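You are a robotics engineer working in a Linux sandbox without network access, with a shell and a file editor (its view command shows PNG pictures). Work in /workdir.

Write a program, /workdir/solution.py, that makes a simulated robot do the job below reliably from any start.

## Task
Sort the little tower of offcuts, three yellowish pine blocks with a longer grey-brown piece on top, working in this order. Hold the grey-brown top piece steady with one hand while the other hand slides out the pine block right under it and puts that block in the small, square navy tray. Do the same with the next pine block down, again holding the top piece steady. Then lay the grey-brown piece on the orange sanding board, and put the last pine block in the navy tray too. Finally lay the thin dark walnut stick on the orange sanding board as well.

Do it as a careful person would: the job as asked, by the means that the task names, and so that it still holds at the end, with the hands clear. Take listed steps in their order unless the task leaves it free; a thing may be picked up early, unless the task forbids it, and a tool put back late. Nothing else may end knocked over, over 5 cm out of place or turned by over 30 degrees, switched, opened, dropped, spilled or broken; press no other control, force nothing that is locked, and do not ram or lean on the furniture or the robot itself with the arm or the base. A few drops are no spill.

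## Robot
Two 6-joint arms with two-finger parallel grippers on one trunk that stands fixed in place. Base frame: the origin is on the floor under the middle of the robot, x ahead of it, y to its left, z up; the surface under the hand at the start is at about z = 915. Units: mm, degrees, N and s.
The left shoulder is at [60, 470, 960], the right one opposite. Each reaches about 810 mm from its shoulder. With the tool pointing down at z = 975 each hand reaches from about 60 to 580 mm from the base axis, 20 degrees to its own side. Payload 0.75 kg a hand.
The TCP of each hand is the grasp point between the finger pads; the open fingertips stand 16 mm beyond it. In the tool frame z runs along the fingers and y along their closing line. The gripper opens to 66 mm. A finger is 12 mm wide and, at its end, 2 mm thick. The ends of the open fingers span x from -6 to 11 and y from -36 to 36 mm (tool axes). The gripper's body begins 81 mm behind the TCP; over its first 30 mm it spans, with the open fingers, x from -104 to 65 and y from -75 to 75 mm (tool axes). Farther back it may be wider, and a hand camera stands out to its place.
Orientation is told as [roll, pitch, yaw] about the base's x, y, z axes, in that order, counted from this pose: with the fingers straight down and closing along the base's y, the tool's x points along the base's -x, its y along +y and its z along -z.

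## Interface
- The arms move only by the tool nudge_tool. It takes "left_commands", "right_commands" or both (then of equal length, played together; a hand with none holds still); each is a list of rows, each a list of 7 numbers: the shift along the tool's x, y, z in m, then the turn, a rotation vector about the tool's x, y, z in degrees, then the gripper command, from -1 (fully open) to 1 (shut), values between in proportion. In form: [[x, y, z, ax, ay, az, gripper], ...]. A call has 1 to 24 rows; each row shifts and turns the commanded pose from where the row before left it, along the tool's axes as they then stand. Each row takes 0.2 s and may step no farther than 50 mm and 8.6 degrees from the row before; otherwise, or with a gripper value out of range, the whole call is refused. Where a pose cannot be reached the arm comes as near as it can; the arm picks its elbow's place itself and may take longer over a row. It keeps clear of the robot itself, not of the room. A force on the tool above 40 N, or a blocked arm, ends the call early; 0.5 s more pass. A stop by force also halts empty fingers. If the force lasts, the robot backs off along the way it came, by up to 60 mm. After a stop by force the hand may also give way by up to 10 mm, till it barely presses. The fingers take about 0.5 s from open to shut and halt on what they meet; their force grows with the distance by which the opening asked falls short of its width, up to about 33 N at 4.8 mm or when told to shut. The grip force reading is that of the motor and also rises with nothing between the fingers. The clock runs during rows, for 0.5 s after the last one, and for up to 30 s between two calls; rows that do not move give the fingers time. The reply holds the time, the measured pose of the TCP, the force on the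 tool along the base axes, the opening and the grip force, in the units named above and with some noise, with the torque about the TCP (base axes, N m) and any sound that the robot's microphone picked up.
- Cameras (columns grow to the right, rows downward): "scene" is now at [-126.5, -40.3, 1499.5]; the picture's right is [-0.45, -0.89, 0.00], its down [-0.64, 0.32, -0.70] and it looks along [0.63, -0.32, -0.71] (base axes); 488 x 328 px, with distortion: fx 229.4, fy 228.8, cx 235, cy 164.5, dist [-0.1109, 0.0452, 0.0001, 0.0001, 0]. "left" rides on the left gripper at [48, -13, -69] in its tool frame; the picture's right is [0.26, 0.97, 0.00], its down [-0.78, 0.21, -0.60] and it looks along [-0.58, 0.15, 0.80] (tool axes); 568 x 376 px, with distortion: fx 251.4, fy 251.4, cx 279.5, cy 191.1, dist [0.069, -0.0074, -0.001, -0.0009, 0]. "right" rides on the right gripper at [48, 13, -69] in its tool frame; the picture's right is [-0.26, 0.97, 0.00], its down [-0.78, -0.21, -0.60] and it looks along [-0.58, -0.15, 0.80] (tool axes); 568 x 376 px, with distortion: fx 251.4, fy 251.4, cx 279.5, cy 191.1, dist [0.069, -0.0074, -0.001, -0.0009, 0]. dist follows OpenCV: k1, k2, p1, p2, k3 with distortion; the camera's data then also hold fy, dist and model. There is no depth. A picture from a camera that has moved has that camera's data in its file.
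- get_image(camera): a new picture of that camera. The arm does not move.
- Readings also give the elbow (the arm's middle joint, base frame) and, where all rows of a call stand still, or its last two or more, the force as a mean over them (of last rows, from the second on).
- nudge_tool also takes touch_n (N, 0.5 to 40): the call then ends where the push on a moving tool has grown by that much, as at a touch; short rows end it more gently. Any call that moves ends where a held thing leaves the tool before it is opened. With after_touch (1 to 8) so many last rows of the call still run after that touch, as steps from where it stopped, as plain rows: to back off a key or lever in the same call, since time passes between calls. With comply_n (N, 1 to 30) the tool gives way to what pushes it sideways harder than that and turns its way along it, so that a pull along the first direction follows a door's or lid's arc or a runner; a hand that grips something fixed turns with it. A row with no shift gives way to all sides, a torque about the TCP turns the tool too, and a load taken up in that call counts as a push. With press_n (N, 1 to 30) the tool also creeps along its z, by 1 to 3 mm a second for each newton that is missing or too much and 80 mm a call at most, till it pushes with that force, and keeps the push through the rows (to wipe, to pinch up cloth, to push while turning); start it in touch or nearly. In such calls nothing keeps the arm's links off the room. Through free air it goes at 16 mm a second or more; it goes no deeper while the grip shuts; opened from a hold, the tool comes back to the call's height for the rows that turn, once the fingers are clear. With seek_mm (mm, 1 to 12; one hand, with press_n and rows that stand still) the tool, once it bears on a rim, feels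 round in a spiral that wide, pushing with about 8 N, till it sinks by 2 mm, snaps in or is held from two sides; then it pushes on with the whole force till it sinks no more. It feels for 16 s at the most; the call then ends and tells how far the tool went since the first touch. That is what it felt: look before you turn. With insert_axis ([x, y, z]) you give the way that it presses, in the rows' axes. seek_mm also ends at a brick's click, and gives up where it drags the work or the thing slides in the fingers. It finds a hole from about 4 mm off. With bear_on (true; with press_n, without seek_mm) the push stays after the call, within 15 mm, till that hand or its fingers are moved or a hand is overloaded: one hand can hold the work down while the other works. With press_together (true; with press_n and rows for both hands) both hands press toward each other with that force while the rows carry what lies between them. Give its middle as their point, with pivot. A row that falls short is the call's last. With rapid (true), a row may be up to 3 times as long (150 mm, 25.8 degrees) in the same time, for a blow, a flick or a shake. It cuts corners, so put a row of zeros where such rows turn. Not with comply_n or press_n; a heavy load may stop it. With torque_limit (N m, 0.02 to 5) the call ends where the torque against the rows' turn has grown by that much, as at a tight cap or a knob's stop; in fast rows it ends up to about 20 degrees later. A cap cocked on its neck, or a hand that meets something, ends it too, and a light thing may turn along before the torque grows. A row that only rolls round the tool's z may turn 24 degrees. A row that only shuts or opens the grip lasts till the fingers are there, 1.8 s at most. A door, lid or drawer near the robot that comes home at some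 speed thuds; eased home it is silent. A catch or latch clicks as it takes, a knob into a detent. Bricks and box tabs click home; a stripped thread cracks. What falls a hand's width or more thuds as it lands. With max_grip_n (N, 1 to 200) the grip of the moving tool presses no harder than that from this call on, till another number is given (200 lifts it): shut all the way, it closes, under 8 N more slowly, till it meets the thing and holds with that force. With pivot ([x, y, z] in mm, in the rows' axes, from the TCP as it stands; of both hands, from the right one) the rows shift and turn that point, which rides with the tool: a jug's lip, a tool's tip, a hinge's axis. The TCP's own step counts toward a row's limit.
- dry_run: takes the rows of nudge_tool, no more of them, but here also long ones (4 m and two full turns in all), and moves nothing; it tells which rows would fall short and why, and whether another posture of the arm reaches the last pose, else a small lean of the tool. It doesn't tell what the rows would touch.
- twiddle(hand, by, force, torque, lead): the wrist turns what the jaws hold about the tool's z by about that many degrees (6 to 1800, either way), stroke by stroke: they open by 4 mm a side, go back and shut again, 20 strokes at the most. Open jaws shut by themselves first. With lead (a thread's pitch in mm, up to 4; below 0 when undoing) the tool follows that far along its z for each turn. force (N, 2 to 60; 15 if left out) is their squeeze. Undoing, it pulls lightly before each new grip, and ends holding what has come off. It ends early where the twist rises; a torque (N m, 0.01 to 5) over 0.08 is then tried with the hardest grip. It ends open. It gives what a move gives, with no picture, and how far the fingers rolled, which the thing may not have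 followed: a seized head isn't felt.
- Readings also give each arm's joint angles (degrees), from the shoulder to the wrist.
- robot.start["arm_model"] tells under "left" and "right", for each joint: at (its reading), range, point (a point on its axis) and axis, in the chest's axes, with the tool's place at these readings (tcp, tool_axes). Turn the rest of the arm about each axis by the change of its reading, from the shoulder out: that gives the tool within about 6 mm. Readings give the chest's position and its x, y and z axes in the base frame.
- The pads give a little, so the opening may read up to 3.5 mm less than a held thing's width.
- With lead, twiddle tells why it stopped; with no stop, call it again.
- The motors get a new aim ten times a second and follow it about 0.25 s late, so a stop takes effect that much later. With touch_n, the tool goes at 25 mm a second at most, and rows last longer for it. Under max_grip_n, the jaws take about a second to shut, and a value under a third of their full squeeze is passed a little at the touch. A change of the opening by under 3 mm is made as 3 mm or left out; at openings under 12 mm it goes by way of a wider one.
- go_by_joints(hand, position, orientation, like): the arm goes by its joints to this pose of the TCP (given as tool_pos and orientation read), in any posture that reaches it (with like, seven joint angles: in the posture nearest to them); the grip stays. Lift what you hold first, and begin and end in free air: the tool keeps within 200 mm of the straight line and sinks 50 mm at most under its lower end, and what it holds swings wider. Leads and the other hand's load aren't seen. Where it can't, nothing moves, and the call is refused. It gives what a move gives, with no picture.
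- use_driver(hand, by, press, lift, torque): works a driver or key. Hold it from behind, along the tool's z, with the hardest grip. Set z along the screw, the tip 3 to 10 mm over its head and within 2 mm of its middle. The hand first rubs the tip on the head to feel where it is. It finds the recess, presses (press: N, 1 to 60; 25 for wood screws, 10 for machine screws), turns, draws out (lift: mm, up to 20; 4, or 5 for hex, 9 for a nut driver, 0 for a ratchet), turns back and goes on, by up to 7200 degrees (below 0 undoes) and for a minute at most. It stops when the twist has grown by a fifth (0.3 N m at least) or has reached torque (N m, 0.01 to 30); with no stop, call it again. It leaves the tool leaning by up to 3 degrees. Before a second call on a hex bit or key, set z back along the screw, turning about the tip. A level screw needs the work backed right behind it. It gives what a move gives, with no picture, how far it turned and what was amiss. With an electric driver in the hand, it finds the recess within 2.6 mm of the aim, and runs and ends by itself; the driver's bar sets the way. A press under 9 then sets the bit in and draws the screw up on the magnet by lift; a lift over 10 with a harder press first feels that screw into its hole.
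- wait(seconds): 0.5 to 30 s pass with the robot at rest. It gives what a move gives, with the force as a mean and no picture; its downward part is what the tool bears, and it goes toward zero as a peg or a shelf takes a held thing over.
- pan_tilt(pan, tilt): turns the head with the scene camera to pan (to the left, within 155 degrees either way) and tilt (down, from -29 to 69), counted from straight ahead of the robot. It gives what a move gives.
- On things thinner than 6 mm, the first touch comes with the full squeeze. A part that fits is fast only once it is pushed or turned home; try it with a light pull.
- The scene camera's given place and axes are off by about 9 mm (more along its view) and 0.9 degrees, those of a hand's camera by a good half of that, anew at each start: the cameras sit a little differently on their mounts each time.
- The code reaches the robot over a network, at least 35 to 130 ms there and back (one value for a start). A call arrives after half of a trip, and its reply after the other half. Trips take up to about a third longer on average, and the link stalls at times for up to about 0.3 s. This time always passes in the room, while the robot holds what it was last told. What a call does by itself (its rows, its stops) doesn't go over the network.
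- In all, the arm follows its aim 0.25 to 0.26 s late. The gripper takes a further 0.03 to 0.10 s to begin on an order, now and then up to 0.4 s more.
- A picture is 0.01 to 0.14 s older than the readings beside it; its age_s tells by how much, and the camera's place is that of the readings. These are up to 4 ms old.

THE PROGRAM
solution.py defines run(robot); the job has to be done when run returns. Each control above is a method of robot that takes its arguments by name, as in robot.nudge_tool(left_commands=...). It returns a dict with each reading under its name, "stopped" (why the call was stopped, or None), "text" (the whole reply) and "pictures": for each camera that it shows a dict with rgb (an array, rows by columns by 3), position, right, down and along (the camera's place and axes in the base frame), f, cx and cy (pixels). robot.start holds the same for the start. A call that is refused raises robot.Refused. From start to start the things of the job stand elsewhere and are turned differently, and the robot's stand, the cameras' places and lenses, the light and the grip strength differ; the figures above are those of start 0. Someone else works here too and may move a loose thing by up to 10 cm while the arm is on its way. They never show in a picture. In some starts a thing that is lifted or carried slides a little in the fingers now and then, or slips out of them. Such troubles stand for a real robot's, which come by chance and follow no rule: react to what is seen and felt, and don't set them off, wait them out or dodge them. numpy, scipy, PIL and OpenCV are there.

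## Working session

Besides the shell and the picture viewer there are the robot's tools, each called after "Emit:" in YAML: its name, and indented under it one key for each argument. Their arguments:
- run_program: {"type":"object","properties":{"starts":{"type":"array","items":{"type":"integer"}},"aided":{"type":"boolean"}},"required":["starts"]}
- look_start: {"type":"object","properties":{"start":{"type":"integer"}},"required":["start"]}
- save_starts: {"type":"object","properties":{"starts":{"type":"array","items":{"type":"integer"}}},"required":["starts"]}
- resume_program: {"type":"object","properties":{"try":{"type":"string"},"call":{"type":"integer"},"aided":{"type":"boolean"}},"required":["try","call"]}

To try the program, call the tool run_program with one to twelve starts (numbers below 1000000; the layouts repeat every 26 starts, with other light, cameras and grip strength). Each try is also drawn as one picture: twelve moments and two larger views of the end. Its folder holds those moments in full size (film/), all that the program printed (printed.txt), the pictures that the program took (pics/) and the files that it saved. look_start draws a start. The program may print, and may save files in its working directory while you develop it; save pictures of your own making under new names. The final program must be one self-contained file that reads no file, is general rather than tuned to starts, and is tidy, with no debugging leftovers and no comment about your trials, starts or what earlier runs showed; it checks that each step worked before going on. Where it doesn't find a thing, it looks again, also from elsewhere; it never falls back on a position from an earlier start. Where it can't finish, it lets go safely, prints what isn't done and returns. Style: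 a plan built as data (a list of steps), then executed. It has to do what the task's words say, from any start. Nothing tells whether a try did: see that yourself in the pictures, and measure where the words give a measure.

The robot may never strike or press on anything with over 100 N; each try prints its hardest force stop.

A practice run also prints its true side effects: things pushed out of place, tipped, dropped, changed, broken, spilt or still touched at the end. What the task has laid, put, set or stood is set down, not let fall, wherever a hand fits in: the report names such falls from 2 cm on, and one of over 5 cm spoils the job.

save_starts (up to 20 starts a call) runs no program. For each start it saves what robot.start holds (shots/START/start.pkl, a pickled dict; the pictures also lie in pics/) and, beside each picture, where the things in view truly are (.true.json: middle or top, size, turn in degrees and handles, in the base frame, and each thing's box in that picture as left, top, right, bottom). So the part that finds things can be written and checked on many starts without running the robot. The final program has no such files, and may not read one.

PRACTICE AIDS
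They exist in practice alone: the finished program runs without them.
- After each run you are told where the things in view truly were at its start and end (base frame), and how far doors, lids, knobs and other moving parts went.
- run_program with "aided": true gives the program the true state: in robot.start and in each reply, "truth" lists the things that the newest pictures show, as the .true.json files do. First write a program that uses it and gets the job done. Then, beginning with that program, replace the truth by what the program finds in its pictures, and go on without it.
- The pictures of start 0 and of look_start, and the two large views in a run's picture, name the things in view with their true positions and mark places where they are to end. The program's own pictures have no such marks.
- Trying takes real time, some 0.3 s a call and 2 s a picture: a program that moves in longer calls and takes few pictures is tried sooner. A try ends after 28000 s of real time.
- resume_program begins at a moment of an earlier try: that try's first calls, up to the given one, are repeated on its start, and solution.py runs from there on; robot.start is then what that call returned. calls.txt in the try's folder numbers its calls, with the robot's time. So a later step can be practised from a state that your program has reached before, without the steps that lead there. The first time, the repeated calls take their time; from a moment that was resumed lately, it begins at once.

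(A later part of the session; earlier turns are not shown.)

```bash
cd /workdir; cat dev/p8_job.py
```

```text
# -------------------------------------------------------------------- skills

PARKED = {"left": pose((230, 400, 1180), tool_axes(-20, 90)), "right": pose((200, -450, 1180), tool_axes(10, 90))}
HEAD_POSES = [(-8, 45), (-28, 42), (12, 42), (-8, 35)]
SIDESTEPS = np.array([(0, 0, 0), (15, 20, 20), (0, 30, -20), (30, 10, 0)])


class Skills(Planner):
    """Ways to look for things and to handle them. Each raises Trouble if it does not work out."""

    def __init__(self, robot):
        super().__init__(robot)
        self.setbacks, self.sought = 0, set()

    def is_parked(self, hand):
        return gap(hand.here, PARKED[hand.side])[0] < 40

    def park(self, hand):
        if not hand.held and not self.is_parked(hand):
            hand.travel(PARKED[hand.side])

    def head_views(self):
        """Takes the free hands out of the way, and yields the head in one pose after another."""
        for hand in self.link.arms:
            self.park(hand)
        for pan, tilt in HEAD_POSES:
            self.head.turn_to(pan, tilt)
            yield self.head

    def hand_views(self, place, breadth):
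        """Yields the free hands at one lookout after another, over a place and `breadth` round it."""
        for hand in sorted(self.link.arms, key=lambda hand: np.linalg.norm(place - hand.shoulder)):
            over = pose([*place[:2], BENCH + 140], tool_axes(hand.bearing_to(place), 72))
            for back, leftward in ((0, 0), (0.2, 1), (0.2, -1), (1.2, 0), (-0.8, 0)):
                lookout = backed(over, 110 + back * breadth, 0, leftward * breadth)
                if not hand.held and self.worth(hand, lookout, FULL_OPENING, [], 0) > -10 \
                        and self.clearance(hand, lookout, FULL_OPENING) > 25:
                    self.park(self.other(hand))
                    hand.travel(lookout)
                    hand.fingers(FULL_OPENING)
                    yield hand

    def hover(self, hand, thing, choose, offset, loose=None, trust=0.15):
        """Goes to an offset from the pose that `choose` gives first, and looks; again if that changes things much.

        After each setback it looks from a little elsewhere. Returns the newest choice.
        """
        choice = choose()
        for swing in (25, 25, 60, 60):
            before, goal = thing.place, choice[0]
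            hand.travel(backed(goal, *offset + SIDESTEPS[self.setbacks % len(SIDESTEPS)]))
            self.look(hand, thing, loose, trust)
            choice = choose()
            if np.linalg.norm(thing.place - before) < 20 and gap(goal, choice[0])[1] < swing:
                return choice
        raise Trouble(f"the {thing.name} does not stay put")

    def recheck(self, hand, thing, loose=None):
        before = thing.place
        self.look(hand, thing, loose)
        if np.linalg.norm(thing.place - before) > 12:
            raise Trouble(f"the {thing.name} has moved")

    def close_in(self, hand, thing, grip, offset, within, loose=None):
        """Brings the hand to a grip by way of an offset, and corrects until it is seen to be there."""
        hand.arrive(backed(thing.pose @ grip, *offset), 2)
        self.recheck(hand, thing, loose)
        for _ in range(4):
            hand.arrive(thing.pose @ grip, 0.7 * within)
            self.recheck(hand, thing, loose)
            distance, angle = gap(hand.here, thing.pose @ grip)
            if distance < within and angle < 2:
                return
        if distance > 2 * within + self.setbacks / 2:
            raise Trouble(f"the {hand.side} hand does not get to the {thing.name}")

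    def clasp(self, hand, thing):
        hand.fingers(0)
        if not -4.5 < hand.width - thing.size[1] < 2.5:
            raise Trouble(f"the {hand.side} hand has closed to {hand.width} mm, not on the {thing.name}")
        hand.fallback = thing.pose
        hand.take(thing, thing.pose)

    def carry(self, hand, T, step=4.0):
        """Moves the held thing straight to the pose T."""
        hand.move(T @ inverse(hand.in_hand), step, free=False)

    def release(self, hand, host, floor):
        """Opens the fingers a little from a thing that now lies flat on a floor of the given height."""
        thing, hand.held = hand.held, None
        thing.put_at(flat_pose(*thing.place[:2], floor + thing.size[2] / 2, yaw_of(thing.pose)), host)
        thing.fallen = not host and floor > BENCH
        self.loosen(thing, 0, thing.spread(3, 3))
        if host is self.tray:
            self.loosen(host, 1, host.spread(2, 1))
        hand.fingers(thing.size[1] + RELEASE_GAP)

    def withdraw(self, hand):
        """Draws empty fingers away from whatever they are at."""
        if not hand.held and hand.lowest(hand.here) < hand.SAFE_HEIGHT - 15:
            hand.fingers(hand.width + RELEASE_GAP)
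            back = 0 if self.tray.covers(hand.here[:3, 3]) else 35
            hand.move(backed(hand.here, back, 25), 6, free=False)

    def pick(self, hand, thing, host):
        """Takes hold of a thing in a way that suits the host where it is to go."""
        def choose():
            grip, opening = self.choose_grip(hand, thing, host)
            return thing.pose @ grip, grip, opening

        if thing.host in (self.tray, self.board):
            self.cast_adrift(thing, thing.pose)
        hand.fingers(FULL_OPENING)
        _, grip, opening = self.hover(hand, thing, choose, (45, 65, 0))
        hand.fingers(opening)
        self.close_in(hand, thing, grip, (15, 25), 1.6)
        self.clasp(hand, thing)

    def lay(self, hand, host):
        """Sets the held thing down on a host, and sees that it lies there."""
        thing, rise = hand.held, max(t.top for t in self.pile(host)) - BENCH

        def choose():
            _, goal, drop = self.choose_spot(hand, thing, inverse(hand.in_hand), host)
            if goal is None:
                self.set_down(hand)
                raise Trouble(f"the {thing.name} has to be gripped anew to go on the {host.name}")
            return goal, drop

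        goal, drop = self.hover(hand, host, choose, (90, rise + 40, 80 if hand is self.left else -45))
        spot = inverse(host.pose) @ goal @ hand.in_hand
        hand.arrive(backed(goal, 0, rise + 15), 2, 3)
        self.recheck(hand, host)
        goal = host.pose @ spot @ inverse(hand.in_hand)
        hand.arrive(backed(goal, 0, rise + 15), 1.5, 4)
        hand.arrive(backed(goal, 0, drop + 10), 2, 3)
        if hand.touch_down(goal, 5 - 1.2 * drop) > 30:
            raise Trouble(f"something keeps the {thing.name} from going down on the {host.name}")
        self.release(hand, host, (host.pose @ spot)[2, 3] - thing.size[2] / 2)
        hand.move(backed(hand.here, 0, rise + 15), 8)
        hand.fingers(FULL_OPENING)
        for offset in ((40, 30, 0), (20, 10, 40), (0, 0, -80)):
            hand.arrive(backed(hand.here, *offset), 4)
            fit = self.glimpse(hand, host, {thing: (5, 5, 2, 3, 3, 5)})
            if fit and fit.quality[thing] > 0.4 and self.rests_on(thing, host):
                return
        self.cast_adrift(thing, thing.pose)
        self.lost.append(thing)
        raise Trouble(f"the {thing.name} is not seen on the {host.name}")

    def set_down(self, hand):
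        """Puts the held thing back, on whatever now lies under the place that it was taken from."""
        thing, place = hand.held, hand.fallback[:3, 3]
        floor = self.floor_under(thing, place)
        goal = flat_pose(*place[:2], floor + thing.size[2] / 2, yaw_of(hand.fallback)) @ inverse(hand.in_hand)
        if gap(hand.here, goal)[0] > 60:
            hand.travel(backed(goal, 25, 35))
        hand.arrive(backed(goal, 0, 8), 2)
        hand.touch_down(goal, 5)
        self.release(hand, None, floor)
        self.withdraw(hand)

    def rests_on(self, thing, host):
        if host is self.tray:
            middle = apply(inverse(host.pose), thing.place)
            return host.shape.within(middle) > 5 and middle[2] < TrayShape.RIM + 5
        corners = apply(inverse(host.pose) @ thing.pose, thing.shape.points)
        return np.all(np.abs(corners[:, :2]) < host.size[:2] / 2) and tilt_of(thing.pose) < 9

    def cast_adrift(self, thing, T):
        """Notes that a thing is only thought to lie somewhere near the pose T, on who knows what."""
        thing.put_at(T)
        thing.fallen = True
        self.loosen(thing, 0, thing.spread(9, 8))

    def fell_from(self, thing, place):
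        level = self.floor_under(thing, place) + thing.size[2] / 2
        self.cast_adrift(thing, flat_pose(*place[:2], level, yaw_of(thing.pose)))

    def note_fall(self, hand):
        thing, hand.held = hand.held, None
        self.fell_from(thing, thing.place)
        self.lost.append(thing)

    def find(self, thing):
        """Searches round the place where a thing was thought to be. What has fallen is looked for closely first.

        A single piece that gets lost a second time may not be lying flat, so it counts as fallen.
        """
        if thing in self.sought and thing not in (self.tray, self.board) and self.pile(thing) == [thing]:
            self.cast_adrift(thing, thing.pose)
        self.sought.add(thing)
        near = thing.place
        views = [self.head_views(), self.hand_views(near, 110)]
        if self.survey([thing], itertools.chain(*views[::-1] if thing.fallen else views), near, 220):
            print(f"The {thing.name} has not turned up elsewhere.")
            if thing.fallen and np.linalg.norm((near - self.tray.place)[:2]) < 100:
                print("It is taken to have fallen into the tray.")
                self.fell_from(thing, self.tray.place + [0, 0, 100])
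        for host in (self.tray, self.board):
            if thing.fallen and self.rests_on(thing, host):
                thing.put_at(thing.pose, host)

    def push_tray(self, way, distance):
        """Slides the tray along one of its axes, with shut fingertips against the inside of its wall."""
        hand, tray = self.left, self.tray

        def choose():
            options = []
            for dip, out in itertools.product(range(45, 81, 5), range(56, 20, -2)):
                axes = tool_axes(hand.bearing_to(tray.place), dip)
                start = pose(tray.place + way * out + [0, 0, TrayShape.RIM - 13] - axes @ TIP_LOW, axes)
                strain = max(0, hand.stretch(start) - 580, hand.stretch(shifted(start, way * distance)) - 580)
                options.append((0.1 * (56 - out) + 0.03 * (80 - dip) + 0.2 * strain, start))
            return [best_of(options, lambda T: min(3 * self.clearance(hand, T, 0) - 4, AMPLE))[1]]

        hand.fingers(FULL_OPENING)
        start, = self.hover(hand, tray, choose, (110, 50, 0))
        before = tray.place
        hand.fingers(0)
        hand.arrive(backed(start, 0, 30), 2)
        hand.arrive(start, 1.5)
        hand.move(shifted(start, way * (distance + 4)), 2.5, free=False)
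        hand.relax()
        tray.put_at(shifted(tray.pose, way * ((hand.here - start)[:3, 3] @ way - 4)))
        self.loosen(tray, 1, tray.spread(4, 5))
        hand.move(shifted(hand.here, [0, 0, 45] - 8 * way), 6)
        hand.move(backed(hand.here, 110, 10))
        hand.fingers(FULL_OPENING)
        self.look(hand, tray)
        return tray.place - before
```

```bash
cd /workdir; cat dev/p9_steps.py
```

```text
# --------------------------------------------------------------------- steps

PLAIN_BACKDROPS = [(420, 200), (470, 120), (370, 280)]
NIP_OPENING, NIP_DIPS, NIP_PULL = 46, (25, 28, 31), 32
TIPS_OVER = 40
HELD_SPREAD, SLID_SPREAD = (2.5, 2.5, 2, 1, 1.5, 2), (4, 2.5, 0, 0, 0, 4)


class Job(Skills):
    """The steps of the plan, each after the check that tells whether it is done.

    The right hand holds the grey-brown piece and serves the board; the left slides the blocks out
    and serves the tray. The tower's x points from the left hand's end to the right hand's.
    """

    def __init__(self, robot):
        super().__init__(robot)
        self.ready, self.sliding, self.tray_shift = False, None, np.zeros(3)

    def is_ready(self):
        return self.ready

    def get_ready(self):
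        for hand, sign in ((self.left, 1), (self.right, -1)):
            hand.calibrate([pose((x, y * sign, 1070), tool_axes(-20 * sign, 90)) for x, y in PLAIN_BACKDROPS])
            self.park(hand)
        views = itertools.chain(self.head_views(), self.hand_views(WORK_MIDDLE, 170))
        for thing in self.survey([self.bottom, self.tray, self.board, self.stick], views):
            raise Trouble(f"the {thing.name} is nowhere to be seen")
        for thing, back, trust in ((self.bottom, 110, 0.15), (self.tray, 90, 0)):
            def over():
                return [pose([*thing.place[:2], BENCH + 120], tool_axes(self.left.bearing_to(thing.place), 55))]

            self.hover(self.left, thing, over, (back, 0, 0), trust=trust)
        self.ready = True

    def drawn(self, block):
        """How far a block has been drawn from its place in the tower."""
        return -apply(inverse(self.bottom.pose), block.place)[0]

    def in_tower(self, block):
        return block.host is self.bottom or block is self.sliding

    def room_by_tray(self, shift):
        """How near the left hand would come to the shifted tray, as it draws at the lower of the two blocks."""
        grip = grip_pose(self.middle, 0, NIP_DIPS[0], -self.middle.size[0] / 2, 3)
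        points = apply(self.seats[self.middle] @ grip, np.vstack(hand_skin("left", NIP_OPENING + 4)))
        points = np.vstack([points - [back, 0, 0] for back in (-5, 15, 35)])
        return self.tray.shape.clearance(apply(inverse(shifted(self.tray.pose, shift)) @ self.bottom.pose, points)).min()

    def tray_axis(self, way):
        """The direction along the tray's walls that is nearest to `way`."""
        return max([*self.tray.pose[:3, :2].T, *-self.tray.pose[:3, :2].T], key=lambda axis: axis @ way)

    def has_room(self, block):
        return not self.in_tower(block) or block.holder or self.room_by_tray(0) > 2.5

    def make_room(self, block):
        way = self.tray_axis(self.bottom.pose[:3, 1])
        distance = next((d for d in range(5, 100, 2) if self.room_by_tray(way * d) > 7), 100)
        self.tray_shift += self.push_tray(way, distance)

    def tray_is_back(self):
        return np.linalg.norm(self.tray_shift) < 36

    def bring_tray_back(self):
        self.park(self.right)
        way = self.tray_axis(-self.tray_shift)
        self.tray_shift += self.push_tray(way, -self.tray_shift @ way - 27)

    def hold_pose(self):
        """Where the grey-brown piece is held: just clear of its seat, and a little higher at its free end."""
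        T = self.bottom.pose @ self.seats[self.grey] @ pose((7, 0, 5), turn("y", 2.5))
        return T if self.right.in_hand[2, 0] < 0 else T @ flat_pose(0, 0, 0, 180)

    def hold_error(self):
        ends = np.outer([-0.5, 0.5], self.grey.size * [1, 0, 0])
        return np.linalg.norm(apply(self.grey.pose, ends) - apply(self.hold_pose(), ends), axis=1).max()

    def is_steadied(self, block):
        return block.host is self.tray or (self.grey.holder and (not self.in_tower(block) or self.hold_error() < 6))

    def steady(self, block):
        hand = self.right
        if not hand.held:
            self.park(self.left)
            self.pick(hand, self.grey, self.board)
            self.carry(hand, shifted(self.grey.pose, (0, 0, 4)), 2)
        if self.hold_error() > 30:
            hand.travel(backed(self.hold_pose() @ inverse(hand.in_hand), 0, 20))
        for _ in range(3):
            hand.arrive(self.hold_pose() @ inverse(hand.in_hand))
            self.glimpse(hand, self.bottom)
            if self.hold_error() < 2.2:
                break
        hand.fallback = self.hold_pose()

    def pulled(self, block, distance, lift=0.0):
        return self.bottom.pose @ shifted(self.seats[block], (-distance, 0, lift))

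    def grip_end(self, block, choose, offset, within):
        """Takes a block in the tower by its end, with the grip that `choose` gives."""
        hand, loose = self.left, {self.grey: HELD_SPREAD}
        if self.setbacks or self.drawn(block) > 3:
            loose[block] = SLID_SPREAD
        if gap(hand.here, block.pose @ choose())[0] < 50:
            self.look(hand, block, loose)
            hand.move(backed(block.pose @ choose(), 30, 25))
        else:
            hand.fingers(NIP_OPENING)
            self.hover(hand, block, lambda: [block.pose @ choose()], (55, 65, 0), loose)
        if self.hold_error() > 3.5:
            self.steady(block)
        self.close_in(hand, block, choose(), offset, within, loose)
        self.clasp(hand, block)
        self.sliding = block
        self.carry(hand, shifted(block.pose, (0, 0, 2.5)), 2)

    def let_go_in_tower(self):
        block, self.sliding = self.sliding, None
        self.release(self.left, self.bottom, self.pulled(block, 0)[2, 3] - block.size[2] / 2)

    def stands_out(self, block):
        return not self.in_tower(block) or self.drawn(block) > NIP_PULL - 10

    def nip(self, block):
        """Draws a block by its very end, till it stands out far enough for a firm grip."""
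        hand = self.left
        self.grip_end(block, lambda: self.end_grip(block, NIP_DIPS, 0, -10)[0], (18, 18), 1.2)
        self.carry(hand, self.pulled(block, NIP_PULL, 2.5))
        self.carry(hand, self.pulled(block, NIP_PULL), 2)
        self.let_go_in_tower()
        hand.fingers(NIP_OPENING + 4)
        hand.move(backed(hand.here, 18, 14), 6)
        self.look(hand, block, {self.grey: HELD_SPREAD, block: SLID_SPREAD})

    def is_out(self, block):
        return not self.in_tower(block)

    def slide_out(self, block):
        """Slides a block right out, and sets it on the bench, where it can be gripped as the tray needs it."""
        hand, clear = self.left, 56 + block.size[0] / 2
        if not hand.held:
            self.grip_end(block, lambda: self.end_grip(block, (50,), 0.12, 1)[0], (14, 14), 1.5)
        hand.fallback = self.pulled(block, clear)
        self.carry(hand, self.pulled(block, clear, 2.5), 6)
        self.glimpse(hand, self.bottom, {self.grey: HELD_SPREAD})
        self.sliding = None
        self.set_down(hand)

    def lies_on(self, thing, host):
        return thing.host is host

    def put(self, thing, host):
        hand = self.left if host is self.tray else self.right
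        self.park(self.other(hand))
        if hand.held is not thing:
            self.pick(hand, thing, host)
            hand.move(backed(hand.here, 5, 15), 5, free=False)
            hand.move(backed(hand.here, 25, 35), 10)
        self.lay(hand, host)

    def hands_are_clear(self):
        return all(self.is_parked(hand) and not hand.held for hand in self.link.arms)

    def clear_hands(self):
        for hand in self.link.arms:
            if hand.held:
                self.set_down(hand)
            self.park(hand)

    def take_stock(self):
        """After a setback: notes what has slipped, and draws the empty hands back."""
        self.link.do("wait", seconds=1)
        if self.sliding and self.drawn(self.sliding) < TIPS_OVER:
            self.let_go_in_tower()
        for hand in self.link.arms:
            if hand.emptied:
                self.note_fall(hand)
        if not self.left.held:
            self.sliding = None
        for hand in self.link.arms:
            self.withdraw(hand)


# ---------------------------------------------------------------------- plan

Step = collections.namedtuple("Step", "purpose is_done skill arguments", defaults=[()])
MOST_SETBACKS = 14


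def plan(job):
    steps = [Step("find the things", job.is_ready, job.get_ready)]
    for block in (job.top, job.middle):
        steps += [
            Step(f"make room to reach the {block.name}", job.has_room, job.make_room, (block,)),
            Step(f"hold the grey-brown piece over the {block.name}", job.is_steadied, job.steady, (block,)),
            Step(f"ease the {block.name} forward", job.stands_out, job.nip, (block,)),
            Step(f"slide the {block.name} out", job.is_out, job.slide_out, (block,)),
            Step(f"put the {block.name} in the tray", job.lies_on, job.put, (block, job.tray)),
        ]
    return steps + [
        Step("lay the grey-brown piece on the board", job.lies_on, job.put, (job.grey, job.board)),
        Step("have the tray near its own place", job.tray_is_back, job.bring_tray_back),
        Step("put the bottom pine block in the tray", job.lies_on, job.put, (job.bottom, job.tray)),
        Step("lay the walnut stick on the board", job.lies_on, job.put, (job.stick, job.board)),
        Step("take the hands away", job.hands_are_clear, job.clear_hands),
    ]


def execute(job, steps):
    """Does those steps that are not done yet, in their order, and checks each."""
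    while job.lost:
        job.find(job.lost[-1])
        job.lost.pop()
    for step in steps:
        if not step.is_done(*step.arguments):
            step.skill(*step.arguments)
            if not step.is_done(*step.arguments):
                raise Trouble(f"it did not work to {step.purpose}")


def give_up(job, steps):
    """Tells what is left, sets down what is held, and takes the hands away."""
    left = [step.purpose for step in steps[:-1] if not job.ready or not step.is_done(*step.arguments)]
    print("Not done:", "; ".join(left or [steps[-1].purpose]))
    for _ in range(3):
        try:
            job.take_stock()
            return job.clear_hands()
        except Trouble as trouble:
            print(f"While letting go: {trouble}.")


def run(robot):
    job = Job(robot)
    steps = plan(job)
    while job.setbacks <= MOST_SETBACKS:
        try:
            if job.setbacks:
                job.take_stock()
            execute(job, steps)
            return print("The job is done.")
        except Trouble as trouble:
            print(f"Setback: {trouble}.")
            job.setbacks += 1
    give_up(job, steps)
```

```bash
cd /workdir; cat dev/p1_geom.py dev/p3_shapes.py dev/p7_plan.py
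```

```text
import collections
import copy
import functools
import itertools

import cv2
import numpy as np
from scipy.spatial import ConvexHull
from scipy.spatial.transform import Rotation

# ------------------------------------------------------------------ geometry
# Poses are 4 x 4 matrices in the base frame; lengths in mm, angles in degrees.

BENCH = 915.0


def turn(axes, *angles):
    """Turns about the named axes, each about its axis as the turns before have left it."""
    R = np.eye(3)
    for axis, angle in zip(axes, np.radians(angles)):
        i, j = {"x": (1, 2), "y": (2, 0), "z": (0, 1)}[axis]
        step, c, s = np.eye(3), np.cos(angle), np.sin(angle)
        step[i, i], step[i, j], step[j, i], step[j, j] = c, -s, s, c
        R = R @ step
    return R


def pose(position=(0, 0, 0), axes=None):
    T = np.eye(4)
    T[:3, 3] = position
    if axes is not None:
        T[:3, :3] = axes
    return T


def flat_pose(x, y, z, yaw):
    return pose((x, y, z), turn("z", yaw))


def tool_axes(heading, dip):
    """Axes of a tool that points along `heading`, `dip` below level, closing level."""
    return turn("zy", heading, 90 + dip)


def inverse(T):
    return np.linalg.inv(T)


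def apply(T, points):
    return np.asarray(points, float) @ T[:3, :3].T + T[:3, 3]


def shifted(T, by):
    return pose(T[:3, 3] + by, T[:3, :3])


def rotvec(R):
    return Rotation.from_matrix(R).as_rotvec(degrees=True)


def from_rotvec(v):
    return Rotation.from_rotvec(v, degrees=True).as_matrix()


def gap(A, B):
    """Distance and angle between two poses."""
    return (np.linalg.norm(A[:3, 3] - B[:3, 3]),
            np.linalg.norm(rotvec(A[:3, :3].T @ B[:3, :3])))


def between(A, B, t):
    R = A[:3, :3] @ from_rotvec(t * rotvec(A[:3, :3].T @ B[:3, :3]))
    return pose(A[:3, 3] + t * (B[:3, 3] - A[:3, 3]), R)


def yaw_of(T):
    return np.degrees(np.arctan2(T[1, 0], T[0, 0]))


def tilt_of(T):
    return np.degrees(np.arccos(np.clip(T[2, 2], -1, 1)))


def ahead(T):
    """The level direction in which a tool points."""
    way = np.array([T[1, 1], -T[0, 1], 0])
    return way / np.linalg.norm(way)


def backed(T, back, up, leftward=0):
    x, y, _ = ahead(T)
    return shifted(T, [-back * x - leftward * y, -back * y + leftward * x, up])


def wrap(degrees, period=360.0):
    return (degrees + period / 2) % period - period / 2


class Trouble(Exception):
    """A step did not work out."""


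# -------------------------------------------------------------------- shapes


class Shape:
    """A convex solid, given by points on it. A crease is its two ends and the normals of its two faces."""

    def __init__(self, points, creases=()):
        hull = ConvexHull(points)
        self.points, self.creases = hull.points[hull.vertices], creases
        self.planes = np.unique(np.round(hull.equations, 5), axis=0)
        ends = hull.points[hull.simplices[:, [[1, 2], [2, 0], [0, 1]]]]
        winding = np.cross(ends[:, 0, 1] - ends[:, 0, 0], ends[:, 1, 1] - ends[:, 1, 0])
        clockwise = (winding * hull.equations[:, :3]).sum(axis=1) < 0
        self.edges = np.where(clockwise[:, None, None, None], ends, ends[:, :, ::-1]).reshape(-1, 2, 3)
        self.near_face, self.far_face = np.repeat(hull.equations, 3, axis=0), hull.equations[hull.neighbors.ravel()]

    def skin(self, spacing):
        """Points spread over its edges and faces."""
        return np.vstack([np.linspace(a, b, int(np.linalg.norm(a - b) / spacing) + 2)
                          for a, b in self.edges if tuple(a) < tuple(b)])

    def outline(self, eye):
        """Which of its edges bound it, as seen from the eye."""
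        return (self.near_face @ [*eye, 1] > 0) & (self.far_face @ [*eye, 1] <= 0)

    def clearance(self, points):
        """About how far outside the points lie; negative inside."""
        return (points @ self.planes[:, :3].T + self.planes[:, 3]).max(axis=-1)

    def hides(self, eye, points, grow=0.0):
        """Whether the solid stands between the eye and each point."""
        start = self.planes[:, :3] @ eye + self.planes[:, 3] - grow
        slope = (points - eye) @ self.planes[:, :3].T
        cut = -start / np.where(np.abs(slope) < 1e-9, 1e-9, slope)
        enter = np.where(slope < 0, cut, 0).max(axis=1)
        return enter < np.where(slope >= 0, cut, 1).min(axis=1)


class TrayShape(Shape):
    """The open tray. Seen at a glancing angle its walls mirror the bench, and show no outline."""

    FLOOR, RIM = -24.5, 27.5

    def __init__(self):
        super().__init__(np.vstack([self.ring(112, 103, 5, -self.RIM), self.ring(137, 127, 14, self.RIM - 4),
                                    self.ring(136, 126, 14, self.RIM)]),
                         creases_round(np.array([63, 58, self.RIM]), 9))

    def outline(self, eye):
        sight = eye - self.edges[:, 0]
        squarely = (self.near_face[:, :3] * sight).sum(axis=1) > 0.4 * np.linalg.norm(sight, axis=1)
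        on_rim = self.edges[..., 2] > 0
        return super().outline(eye) & (on_rim.all(axis=1) | (~on_rim.any(axis=1) & squarely))

    @staticmethod
    def ring(length, width, radius, z):
        angles = np.radians(np.arange(0, 91, 30))
        corner = [length / 2 - radius, width / 2 - radius] + radius * np.c_[np.cos(angles), np.sin(angles)]
        return np.array([[sx * x, sy * y, z] for sx in (-1, 1) for sy in (-1, 1) for x, y in corner])

    def within(self, points):
        """How far inside the walls the points lie."""
        rise = np.clip((points[..., 2:] - self.FLOOR) / (self.RIM - self.FLOOR), 0, 1)
        beyond = np.abs(points[..., :2]) - ([53, 48] + 9 * rise - 8)
        return 8 - np.linalg.norm(np.maximum(beyond, 0), axis=-1) - np.minimum(beyond.max(axis=-1), 0)

    def room(self, points):
        """The clearance of points that reach in from above."""
        return np.maximum(self.within(points), points[..., 2] - self.RIM)

    def hides(self, eye, points, grow=0.0):
        share = (self.RIM - eye[2]) / np.minimum(points[:, 2:] - eye[2], -1e-6)
        open_to_view = (self.within(eye + share * (points - eye)) > 2) & (self.within(points) > -5)
        return super().hides(eye, points, grow) & ~(open_to_view & (points[:, 2] > self.FLOOR - 5))


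def box(low, high):
    return Shape(np.array(list(itertools.product(*zip(low, high))), float))


def creases_round(corner, inset=0):
    """The four creases round a level rectangle with this corner, each ending `inset` short."""
    x, y, z = np.eye(3)
    return [((side + z) * corner + np.outer([1, -1], run * (corner - inset)), np.array([side, z]))
            for side, run in ((x, y), (-x, y), (y, x), (-y, x))]


def block(size, bevel=0.8):
    """A box with eased edges."""
    signs, half = np.array(list(itertools.product([-1, 1], repeat=3))), np.array(size) / 2
    return Shape(np.vstack([signs * (half - bevel * (1 - e)) for e in np.eye(3)]), creases_round(half - bevel / 2))


class Thing:
    """A thing of the job, with its length along the x of its pose.

    It lies on the bench, or else it goes along with the `host` that it lies on or the `holder` that has it.
    """

    def __init__(self, name, colour, size, shape=None, end_colour=None):
        self.name, self.colour, self.end_colour = name, colour, end_colour or colour
        self.size, self.shape = np.array(size, float), shape or block(size)
        self.rest, self.host, self.holder, self.fallen = None, None, None, False

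    def roll_over(self):
        """From now on it is taken to lie on its other long face."""
        self.size = self.size[[0, 2, 1]]
        self.shape = block(self.size)

    def spread(self, shift, yaw):
        """The spread of its pose. Only what has fallen can be tilted or at an unknown height."""
        return np.array([shift, shift, 7 * self.fallen, 7 * self.fallen, 8 * self.fallen, yaw])

    @property
    def pose(self):
        if self.holder:
            return self.holder.here @ self.rest
        return self.host.pose @ self.rest if self.host else self.rest

    def put_at(self, T, host=None):
        self.rest, self.host, self.holder = inverse(host.pose) @ T if host else T, host, None

    @property
    def place(self):
        return self.pose[:3, 3]

    @property
    def top(self):
        return apply(self.pose, self.shape.points)[:, 2].max()

    def covers(self, point):
        return np.all(np.abs(apply(inverse(self.pose), point)[:2]) < self.size[:2] / 2)


# A finger in the tool's frame, with y counted outward from half the opening.
TIP_LOW, TIP_HIGH, TIP_OUTER = np.array([[8.3, 0, 16], [-1.4, 0, 16], [7.9, 2.3, 16]])
ROOT_HIGH, ROOT_OUTER, KNEE = np.array([[-26, 7.2, -42], [18.9, 28.7, -42], [18.6, 6.5, -38]])
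FINGER_BLADE = np.array([TIP_LOW, TIP_HIGH, TIP_OUTER, [-1.4, 2.3, 16], ROOT_HIGH, ROOT_OUTER, KNEE,
                         [-26, 28.7, -42]])
FINGER_ROOT = np.array([[x, y, z] for y in (6.5, 31) for x, z in
                        [(18.6, -38), (27, -47), (27, -58), (17, -81), (-26, -81), (-32, -60), (-26, -42)]])

# The hand's camera as it is meant to sit, and the rails, bracket and wrist behind the fingers.
LEFT_MOUNT = pose([47.8, -12.8, -69.2], Rotation.from_matrix(
    [[0.256, -0.7757, -0.5769], [0.9667, 0.2056, 0.1525], [0, -0.5967, 0.8025]]).as_matrix())
MOUNTS = {"left": LEFT_MOUNT, "right": np.diag([1, -1, 1, 1.0]) @ LEFT_MOUNT @ np.diag([-1, 1, 1, 1.0])}
CAMERA_CASE = box((-9, -9, -17), (9, 9, 0))
HAND_BODY = [box((-28, -75, -108), (24, 75, -81)), box((-104, -25, -135), (-28, 25, -81)),
             box((-32, -32, -220), (32, 32, -108))]


def on_finger(points, side, opening):
    return (np.asarray(points) + [0, opening / 2, 0]) * [1, side, 1]


def finger_shapes(opening):
    return [Shape(on_finger(part, side, opening))
            for side in (-1, 1) for part in (FINGER_BLADE, FINGER_ROOT)]

# ------------------------------------------------- choosing grips and places

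AMPLE, HOPELESS = 8.0, -20.0
RELEASE_GAP = 9


def best_of(options, worth):
    """Of (cost, option) pairs, the best figure of worth less cost, and its option. Worth ends at AMPLE."""
    best = (-np.inf, None)
    for cost, option in sorted(options, key=lambda pair: pair[0]):
        if AMPLE - cost <= best[0]:
            break
        best = max(best, (min(worth(option), AMPLE) - cost, option), key=lambda pair: pair[0])
    return best


def grip_pose(thing, turned, dip, along, low):
    """A hand's pose in a thing's frame, the fingertips `along` past its middle and `low` above its underside."""
    axes = tool_axes(0, dip)
    return flat_pose(0, 0, 0, turned) @ pose([along, 0, low - thing.size[2] / 2] - axes @ TIP_LOW, axes)


class Planner(World):
    """Chooses poses by their worth: roughly the millimetres that they have to spare."""

    def worth(self, hand, T, opening, skip, rise, needed=HOPELESS):
        """The worth of a hand's pose that is reached from `rise` above it; a stretched arm is less steady.

        Figures below `needed` are only upper bounds.
        """
        strain = (0.03 * max(0, hand.stretch(shifted(T, (0, 0, rise))) - STRETCHED)
                  + 0.25 * max(0, hand.stretch(T) - FULL_STRETCH + 2))
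        figure = AMPLE
        if figure - strain > needed:
            figure = min(figure, self.clearance(hand, hand.leaned(T), opening, skip))
        if figure - strain > needed:
            spare = hand.spare(hand.reading(T)) - 4
            figure = min(figure, 0.8 * spare, 8 * spare)
        return figure - strain

    def spots(self, hand, thing, host):
        """Where a thing could rest on a host, as (cost, (pose with x along the hand's heading, drop))."""
        on_it = [t for t in self.pile(host)[1:] if t is not thing]
        straight = hand.bearing_to(host.place)
        if host is self.tray:
            floor = max([host.place[2] + TrayShape.FLOOR] + [t.top for t in on_it])
            middle, lane, price = (on_it[-1] if on_it else host).place, 0, 0.12
            choices = itertools.product(range(-66, 67, 6), (-6, -3, 0, 3, 6), (-5, 0, 5), (0, 5, 10, 15))
        else:
            floor = host.place[2] + host.size[2] / 2
            middle, lane, price = host.place, -35 if on_it else 28, 0.04
            choices = itertools.product(range(-60, 61, 15), range(-45, 16, 15), range(-56, 57, 14), (0,))
        for swing, forward, side, drop in choices:
            at = flat_pose(*middle[:2], floor + thing.size[2] / 2, straight + swing) @ pose((forward, side, 0))
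            yield 0.015 * abs(swing) + price * np.hypot(forward, side - lane) + 0.45 * drop, (at, drop)

    def margin(self, thing, T, host):
        """How well a thing at T would lie within its host's bounds, and apart from what else is there."""
        corners = apply(inverse(host.pose) @ T, thing.shape.points)
        if host is self.tray:
            return host.shape.within(corners).min() + 2
        apart = [t.shape.clearance(apply(inverse(t.pose) @ T, thing.shape.skin(15))).min() - 10
                 for t in self.pile(host)[1:] if t is not thing]
        return min([(host.size[:2] / 2 - np.abs(corners[:, :2])).min() - 10] + apart)

    def choose_spot(self, hand, thing, grip, host, good_enough=HOPELESS):
        """The best place for a thing held by `grip`: its worth, the hand's pose at rest there, and the drop."""
        facing = flat_pose(0, 0, 0, 0 if ahead(grip)[0] > 0 else 180)
        skip = [thing] + ([host] if host is self.board else self.pile(host)[1:])
        known, opening = [good_enough], thing.size[1] + RELEASE_GAP

        def worth(option):
            cost, at, drop = option
            at = shifted(at @ facing, (0, 0, drop))
            figure = self.margin(thing, at, host)
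            if figure - cost > known[0]:
                figure = min(figure, self.worth(hand, at @ grip, opening, skip, host.size[2], known[0] + cost))
                known[0] = max(known[0], min(figure, AMPLE) - cost)
            return figure

        options = [(cost, (cost, *spot)) for cost, spot in self.spots(hand, thing, host) if AMPLE - cost > good_enough]
        figure, option = best_of(options, worth)
        return (figure, option[1] @ facing @ grip, option[2]) if figure > good_enough else (-np.inf, None, None)

    def grip_choices(self, thing):
        """The dips, places along it and fingertip heights from which a thing's grip is chosen, the best first."""
        if thing is self.grey:
            return (50, 45, 55, 40, 60, 70), (-30,), (1,)
        if thing is self.stick:
            return (60, 65, 55, 70, 50, 75, 45, 80), (0,), (2,)
        return (60, 65, 55, 70, 50, 45), (0, 10, 20), (3, thing.size[2] - 8)

    def choose_grip(self, hand, thing, host):
        """The grip and opening that serve best both to pick a thing up and to put it on its host."""
        def pick_worth(grip):
            openings = [(0.06 * (FULL_OPENING - w), w) for w in (FULL_OPENING, thing.size[1] + 22, thing.size[1] + 13)]
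            return best_of(openings, lambda w: self.worth(hand, thing.pose @ grip, w, self.pile(thing), 40))

        choices, options, best = self.grip_choices(thing), [], (HOPELESS, None)
        for turned, *choice in itertools.product((0, 180), *choices):
            grip = grip_pose(thing, turned, *choice)
            swing = gap(hand.here, thing.pose @ grip)[1]
            unusual = np.abs(np.subtract(choice, [values[0] for values in choices])) @ [0.05, 0.06, 0.15]
            options.append((unusual + 0.012 * max(0, swing - 60), grip))
        for cost, grip in sorted(options, key=lambda pair: pair[0]):
            figure = pick_worth(grip)[0]
            if figure - cost > best[0]:
                figure = min(figure, self.choose_spot(hand, thing, grip, host, best[0] + cost)[0])
                best = max(best, (figure - cost, grip), key=lambda pair: pair[0])
        if best[1] is None:
            self.lost += [host, thing.host or thing]
            raise Trouble(f"no grip takes the {thing.name} to the {host.name}")
        return best[1], pick_worth(best[1])[1]

    def end_grip(self, block, dips, eagerness, lowest):
        """The left hand's grip on the end of a block in the tower that best misses what is above and below.

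        Returns it with the room that it has. `eagerness` is what each millimetre farther in is worth,
        and `lowest` is the least height of the fingertips above the block's underside.
        """
        profile = np.vstack([np.linspace(a, b, 30) for a, b in ((KNEE, TIP_LOW), (TIP_LOW, TIP_HIGH),
                                                                (TIP_HIGH, ROOT_HIGH))]) * [1, 0, 1]
        shifts = np.mgrid[-6:40:0.7, 0:1, lowest:12:0.7].reshape(3, -1).T
        neighbours = [t for t in {self.grey, *self.pile(block)} if t is not block]
        options = []
        for dip in dips:
            grip = grip_pose(block, 0, dip, -block.size[0] / 2, 0)
            points = apply(grip, profile) + shifts[:, None]
            rooms = [-block.shape.clearance(points).min(axis=1), np.full(len(shifts), 5.0)]
            rooms += [t.shape.clearance(apply(inverse(t.pose) @ block.pose, points)).min(axis=1) for t in neighbours]
            camera = apply(block.pose @ grip @ MOUNTS["left"], CAMERA_CASE.points)[:, 2].min()
            room = np.min(rooms + [camera + shifts[:, 2] - BENCH - 3], axis=0)
            best = np.argmax(room + eagerness * shifts[:, 0])
            options.append((room[best], shifted(grip, shifts[best])))
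        room, grip = max(options, key=lambda pair: pair[0])
        return grip, room
```

```bash
cd /workdir; cat dev/p2_arm.py dev/p5_hand.py
```

```text
# ---------------------------------------------------------------------- arms

UPPER_ARM, FOREARM, HAND = np.hypot(300, 60), 300.0, 200.0
ELBOW_SET = np.degrees(np.arctan2(60, 300))
JOINT_LOW = np.array([-170, -100, 2, -170, 8, -168.0])
JOINT_HIGH = np.array([170, 67, 172, 170, 123, 168.0])
JOINT_SCATTER = np.array([0.06, 0.12, 0.13, 0.18, 0.08, 0.15])
STRETCHED, FULL_STRETCH = 540, 590
FULL_OPENING = 66.0
TOOL_DOWN = np.diag([-1, 1, -1.0])


class Link:
    """The robot, and the newest readings that it gave."""

    def __init__(self, robot):
        self.robot, self.readings, self.arms = robot, robot.start, []

    def do(self, control, **arguments):
        """Runs a control that moves the robot; returns why it stopped early, or None."""
        try:
            self.readings = getattr(self.robot, control)(**arguments)
        except self.robot.Refused as refusal:
            return str(refusal)
        return self.readings["stopped"] or next((key for key in self.readings if "out of reach" in key), None)

    def check_grips(self):
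        for arm in self.arms:
            if arm.emptied:
                raise Trouble(f"the {arm.held.name} has slipped from the {arm.side} hand")

    def picture(self, camera):
        return self.robot.get_image(camera=camera)["pictures"][camera]


class Arm:
    """One arm, steered so that its read pose arrives where it is wanted.

    Each joint sticks until its aim is a dead band away, so every aim is given
    that much lead in the direction in which the joint has to go.
    """

    def __init__(self, link, side):
        self.link, self.side = link, side
        self.shoulder = np.array([60.0, 470.0 if side == "left" else -470.0, 960.0])
        self.aim, self.grip, self.held = None, -1.0, None
        self.learned = np.zeros((2, 6))
        self.way = np.zeros(6)
        link.arms.append(self)

    @property
    def read(self):
        angles = self.link.readings[self.side + "_orientation"]
        return pose(self.link.readings[self.side + "_tool_pos"], turn("zyx", *angles[::-1]) @ TOOL_DOWN)

    @property
    def width(self):
        return self.link.readings[self.side + "_width"]

    @property
    def emptied(self):
        return self.held is not None and not -5 < self.width - self.held.size[1] < 4

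    def forward(self, q):
        elbow = self.shoulder + turn("zy", q[0], q[1] + ELBOW_SET)[:, 2] * UPPER_ARM
        fore = turn("zy", q[0], q[1] + q[2])
        axes = fore @ turn("zyz", *q[3:])
        return pose(elbow + fore[:, 2] * FOREARM + axes[:, 2] * HAND, axes)

    def stretch(self, T):
        """How far the wrist is from the shoulder at this pose."""
        return np.linalg.norm(T[:3, 3] - T[:3, 2] * HAND - self.shoulder)

    def joints(self, T, reach=UPPER_ARM + FOREARM):
        """The joint angles for a pose; where that is out of reach, the wrist stays behind."""
        wrist = T[:3, 3] - T[:3, 2] * HAND - self.shoulder
        out = np.hypot(wrist[0], wrist[1])
        bend = np.arccos(np.clip((min(self.stretch(T), reach) ** 2 - UPPER_ARM ** 2 - FOREARM ** 2)
                                 / (2 * UPPER_ARM * FOREARM), -1, 1))
        lean = np.arctan2(out, wrist[2]) - np.arctan2(FOREARM * np.sin(bend), UPPER_ARM + FOREARM * np.cos(bend))
        swing, lean, bend = np.degrees([np.arctan2(wrist[1], wrist[0]), lean, bend])
        M = turn("zy", swing, lean + bend).T @ T[:3, :3]
        wrist_joints = np.degrees([np.arctan2(M[1, 2], M[0, 2]), np.arccos(np.clip(M[2, 2], -1, 1)),
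                                   np.arctan2(M[2, 1], -M[2, 0])])
        return np.array([swing, lean - ELBOW_SET, bend + ELBOW_SET, *wrist_joints])

    def leaned(self, T):
        """The pose itself or, if that is too far, its place with the tool laid a little flatter."""
        return T @ pose(axes=turn("y", -np.clip((self.stretch(T) - FULL_STRETCH) / 2.8, 0, 10)))

    def nearest(self, T):
        return np.clip(self.joints(self.leaned(T), FULL_STRETCH), JOINT_LOW, JOINT_HIGH)

    def spare(self, T):
        """How far the nearest joint is from its limit at this pose."""
        q = self.joints(T, FULL_STRETCH)
        return min((q - JOINT_LOW).min(), (JOINT_HIGH - q).min())

    def leads(self, q):
        """How far the aim must lead each joint to move it backward and forward."""
        T = self.forward(q)
        out = np.linalg.norm((T[:3, 3] - T[:3, 2] * HAND / 2 - self.shoulder)[:2])
        weight = np.array([-T[1, 2], T[0, 2], 0]) @ turn("zyz", q[0], q[1] + q[2], q[3])
        middle = np.array([0, 0.17 - out / 322, -0.35, -0.45 * weight[2], -0.35 * weight[1], 0])
        half = np.array([0.15, 0.24 + out / 570, 0.48, 0.25, 0.28, 0.25])
        return self.learned + [middle - half, middle + half]

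    def anchor(self):
        """Sets a known aim, where the arm stands; rows only tell how the aim is to change."""
        q = self.joints(self.read)
        aim = self.forward(q + self.leads(q).mean(axis=0))
        angles = Rotation.from_matrix(aim[:3, :3] @ TOOL_DOWN).as_euler("xyz", degrees=True)
        why = self.link.do("go_by_joints", hand=self.side, position=aim[:3, 3].tolist(), orientation=angles.tolist(),
                           like=list(self.link.readings[self.side + "_joint angles"]))
        self.aim = self.read if why else aim

    def send(self, aims, rests):
        """Plays the aims as rows; returns why the arm stopped early, or None."""
        if self.aim is None:
            self.anchor()
        rows = []
        for aim in aims:
            distance, angle = gap(self.aim, aim)
            parts = int(max(distance / 48, angle / 8.3)) + 1
            for step in [between(self.aim, aim, (k + 1) / parts) for k in range(parts)]:
                change = inverse(self.aim) @ step
                rows.append([*(change[:3, 3] / 1000), *rotvec(change[:3, :3]), self.grip])
                self.aim = step
        rows += [[0, 0, 0, 0, 0, 0, self.grip]] * rests
        for first in range(0, len(rows), 24):
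            batch = [[float(value) for value in row] for row in rows[first:first + 24]]
            why = self.link.do("nudge_tool", **{self.side + "_commands": batch})
            if why:
                self.aim = None
                return why

    def follow(self, path, caution=0.0, rests=1, free=True, tries=3):
        """Runs along a list of joint positions and, in free air, learns from where it ends.

        A stretched arm can mistake its own friction for a force; then it goes on at half the pace.
        """
        start = self.joints(self.read)
        way, aims = np.zeros(6), []
        for before, q in zip([start] + path, path):
            way = np.clip(way + (q - before) / 0.04, -1, 1)
            back, forth = self.leads(q)
            share = way * np.where(way * self.way > 0.9, 1, 1 - caution)
            aims.append(self.forward(q + (forth + back) / 2 + share * (forth - back) / 2))
        why = self.send(aims, rests)
        self.link.check_grips()
        end = self.joints(self.read)
        if why:
            if "force" not in why or self.stretch(self.read) < STRETCHED - 30 or tries == 1:
                raise Trouble(f"the {self.side} arm was stopped ({why})")
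            rest = path[np.linalg.norm(path - end, axis=1).argmin():]
            halves = [q for before, after in zip([end] + rest, rest) for q in ((before + after) / 2, after)]
            return self.follow(halves, caution, rests, free, tries - 1)
        surprise = self.joints(self.aim) - end - self.leads(end)
        for j in np.flatnonzero((np.abs(way) > 0.9) & free):
            side = int(way[j] > 0)
            if abs(end[j] - start[j]) > 0.12:
                change = np.clip(surprise[side, j], -0.6, 0.6)
                self.learned[side, j] += 0.55 * change
                self.learned[1 - side, j] += 0.15 * change
            elif surprise[side, j] * way[j] > 0:
                self.learned[side, j] += min(abs(surprise[side, j]), 0.3) * way[j]
        self.learned = np.clip(self.learned, -0.9, 0.9)
        self.way = way

    def line(self, goal, step=15.0, free=True):
        """Moves the tool straight to `goal`, about `step` mm a row."""
        distance, angle = gap(self.read, goal)
        count = int(max(distance, 4 * angle) / step) + 2
        self.follow([self.nearest(between(self.read, goal, t)) for t in eased(count)], free=free)

    def trim(self, goal, slack):
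        """One small correction, by those joints that are likeliest to improve things."""
        now = self.joints(self.read)
        here = self.forward(now)

        def miss(T):
            return np.r_[(T[:3, 3] - here[:3, 3]) / [1, 1, slack], 0.6 * rotvec(T[:3, :3] @ here[:3, :3].T)]

        J = np.column_stack([miss(self.forward(now + 0.1 * e)) * 10 for e in np.eye(6)])
        scatter = (np.linalg.norm(J, axis=0) * JOINT_SCATTER) ** 2
        options = []
        for used in map(np.array, itertools.product([False, True], repeat=6)):
            if used.any():
                change = np.zeros(6)
                change[used] = np.linalg.lstsq(J[:, used], miss(goal), rcond=None)[0]
                options.append((np.sum((J @ change - miss(goal)) ** 2) + scatter[used].sum(), change))
        change = min(options, key=lambda option: option[0])[1]
        self.follow([now + change / 2, now + change], caution=0.25)

    def settle(self, goal, within, slack):
        """Moves straight to `goal`, corrects until the tool is there, and rests. Height has `slack` times the play."""
        goal = self.forward(self.nearest(goal))
        for _ in range(6):
            distance, angle = np.linalg.norm((self.read - goal)[:3, 3] / [1, 1, slack]), gap(self.read, goal)[1]
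            if distance < within and angle < 1.2 * within:
                break
            if distance > 5 or angle > 2.5:
                self.line(goal, 8)
            else:
                self.trim(goal, slack)
        self.relax()

    def relax(self):
        """Takes the lead off the joints, so that the arm neither pushes nor creeps on."""
        self.follow([self.joints(self.read)])

    def fingers(self, opening):
        self.grip = float(np.clip(1 - 2 * opening / FULL_OPENING, -1, 1))
        if self.send([], rests=3):
            self.send([], rests=3)


def eased(count):
    return (1 - np.cos(np.pi * np.arange(1, count + 1) / count)) / 2

# --------------------------------------------------------------------- hands


def find_mount(picture, side, opening):
    """Where a hand's camera really sits, from its own fingertips; and how well they were seen."""
    nominal = MOUNTS[side]
    view, points, normals = View(picture, nominal), [], []
    for finger in (-1, 1):
        for start, end, share in ((TIP_LOW, TIP_HIGH, 1), (TIP_HIGH, ROOT_HIGH, 0.45),
                                  (TIP_OUTER, ROOT_OUTER, 0.45)):
            line, normal = view.along(on_finger([[start, start + (end - start) * share]], finger, opening), 3)
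            outward = view.pixels(line) - view.pixels(on_finger([4, 4, 0], finger, opening))
            points.append(line[1:-1])
            normals.append((normal * np.sign((outward * normal).sum(axis=1, keepdims=True)))[1:-1])
    points, normals = np.vstack(points), np.vstack(normals)

    spread, lens = np.array([5, 5, 5, 0.4, 0.4, 0.4]), nominal[:3, 3]

    def project(units):
        return view.pixels(moved(points, units * spread, lens))

    shifts = np.mgrid[-15:15.1:1.25, -15:15.1:1.25, -12:12.1:4].reshape(3, -1).T
    guesses = np.c_[shifts, 0 * shifts] / spread
    pixels, light = project(guesses), view.shade[..., 0].copy()
    contrast = sample(light, pixels + 2.5 * normals) - sample(light, pixels - 2.5 * normals)
    best = guesses[np.tanh(contrast / 3).mean(axis=1).argmax()]
    units, _, sits = snap(view, project, normals, best, (5, 3, 2, 2))
    return pose(lens) @ inverse(as_pose(units * spread)) @ pose(-lens) @ nominal, sits.mean()


@functools.lru_cache(maxsize=None)
def hand_parts(side, opening):
    """The solids of the fingers, and those of the rest of a hand, in the tool's frame."""
    return finger_shapes(opening), HAND_BODY + [Shape(apply(MOUNTS[side], CAMERA_CASE.points))]


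@functools.lru_cache(maxsize=None)
def hand_skin(side, opening):
    return [np.vstack([shape.skin(spacing) for shape in shapes])
            for shapes, spacing in zip(hand_parts(side, opening), (7, 12))]


class Viewer:
    """Something with a camera, whose read pose is off by `flaws` that its pictures gradually reveal.

    SPREAD is how large they are likely to be. The last six shift and turn it, and come and go as it moves.
    """

    SPREAD = ()

    def __init__(self):
        self.flaws, self.last_posture, self.tints = np.zeros(len(self.SPREAD)), None, []

    @property
    def here(self):
        return self.pose_with(self.flaws)

    def sensitivity(self):
        """How each flaw shifts and turns it, along the base axes."""
        here = self.here
        others = [self.pose_with(self.flaws + 0.01 * e) for e in np.eye(len(self.flaws))]
        return np.array([np.r_[(T - here)[:3, 3], rotvec(T[:3, :3] @ here[:3, :3].T)] for T in others]).T / 0.01

    def believe(self, T):
        change = inverse(self.here) @ T
        self.flaws[-6:] += np.r_[change[:3, 3], rotvec(change[:3, :3])]


class Head(Viewer):
    """The scene camera."""

    SPREAD = np.r_[8, 8, 12, [0.8] * 3, [1] * 3, [0.12] * 3]

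    def __init__(self, link):
        super().__init__()
        self.link, self.side = link, "scene"
        self.read, self.posture, self.held = None, np.full(2, np.inf), None

    def pose_with(self, flaws):
        return self.read @ as_pose(flaws[:6] + flaws[6:])

    def turn_to(self, pan, tilt):
        if (self.posture != (pan, tilt)).any():
            self.link.do("pan_tilt", pan=pan, tilt=tilt)
            self.posture = np.array([pan, tilt])

    def view(self):
        picture = self.link.picture("scene")
        self.read = camera_pose(picture)
        return View(picture, self.here, [solid for hand in self.link.arms for solid in hand.solids()])


class Hand(Arm, Viewer):
    """An arm with its camera, steered by true poses.

    Its lasting flaws are an offset for each joint, the sag of shoulder and elbow, and the seat of the tool.
    """

    SPREAD = np.r_[1.1, 0.7, 0.8, 2.2, 0.9, 2.8, [0.6] * 2, [1.5] * 3, [0.5] * 3, [1.3] * 3, [0.4] * 3]
    SAFE_HEIGHT = BENCH + 85

    def __init__(self, link, side):
        Arm.__init__(self, link, side)
        Viewer.__init__(self)
        self.mount, self.fallback = MOUNTS[side], None

    @property
    def posture(self):
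        return self.joints(self.read)

    @property
    def in_hand(self):
        return self.held.rest

    def bends(self, q, flaws):
        upper, fore = np.sin(np.radians([q[1] + ELBOW_SET, q[1] + q[2]]))
        return flaws[:6] + np.r_[0, flaws[6:8] * [upper + 0.6 * fore - 0.9, fore - 0.9], 0, 0, 0]

    def pose_with(self, flaws):
        q = self.posture
        return self.forward(q + self.bends(q, flaws)) @ as_pose(flaws[8:14] + flaws[14:])

    def reading(self, T):
        q = self.joints(T @ inverse(as_pose(self.flaws[8:14] + self.flaws[14:])))
        return self.forward(q - self.bends(q - self.flaws[:6], self.flaws))

    def take(self, thing, T):
        """Notes that it holds a thing at about the pose T; the fingers have centred it and set it square."""
        seen = inverse(self.here) @ T
        along = seen[:3, 0] * [1, 0, 1] / np.linalg.norm(seen[::2, 0])
        across = np.array([0, np.sign(seen[1, 1]), 0])
        thing.rest = pose(seen[:3, 3] * [1, 0, 1], np.column_stack([along, across, np.cross(along, across)]))
        self.held, thing.holder, thing.host, thing.fallen = thing, self, None, False

    def solids(self):
        here = self.here
        return [(shape, here) for shapes in hand_parts(self.side, round(self.width)) for shape in shapes]

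    def view(self):
        blockers = [(shape, self.here) for shape in hand_parts(self.side, round(self.width))[0]]
        blockers += [(self.held.shape, self.held.pose)] if self.held else []
        return View(self.link.picture(self.side), self.here @ self.mount, blockers)

    def lowest(self, T):
        points = np.vstack(hand_skin(self.side, FULL_OPENING))
        if self.held:
            points = np.vstack([points, apply(self.in_hand, self.held.shape.points)])
        return apply(T, points)[:, 2].min()

    def bearing_to(self, place):
        """The heading from the shoulder to a place."""
        return np.degrees(np.arctan2(*(place - self.shoulder)[1::-1]))

    def raised(self, T):
        return backed(T, 0, max(0, self.SAFE_HEIGHT - self.lowest(T)))

    def move(self, T, step=15.0, free=True):
        self.line(self.reading(T), step, free)

    def arrive(self, T, within=1.0, slack=1.0):
        self.settle(self.reading(T), within, slack)

    def travel(self, goal):
        """Goes to `goal` by the joints, above everything on the bench."""
        if gap(self.here, self.raised(self.here))[0] > 5:
            self.move(self.raised(self.here))
        over = self.raised(goal)
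        start, end = self.joints(self.here), self.nearest(over)
        distance, angle = gap(self.here, over)
        count = int(max(distance / 22, angle / 5, np.abs(end - start).max() / 6)) + 2
        path = [self.raised(self.forward(start + t * (end - start))) for t in eased(count)]
        self.follow([self.nearest(self.reading(T)) for T in path])
        self.arrive(goal, 4, 2)

    def touch_down(self, goal, beyond):
        """Lowers gently, aiming `beyond` past `goal`; returns how high above it the hand has come to rest."""
        self.move(backed(goal, 0, -beyond), 2.5, free=False)
        self.relax()
        return self.here[2, 3] - goal[2, 3]

    def calibrate(self, lookouts):
        """Finds the camera's true place, trying the lookouts until one shows the fingertips well."""
        self.mount, best = find_mount(self.link.picture(self.side), self.side, self.width)
        for lookout in lookouts:
            if best > 0.88:
                break
            self.travel(lookout)
            mount, quality = find_mount(self.link.picture(self.side), self.side, self.width)
            if quality > best:
                self.mount, best = mount, quality
        if best < 0.6:
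            raise Trouble(f"the {self.side} camera does not show its fingertips clearly")
```

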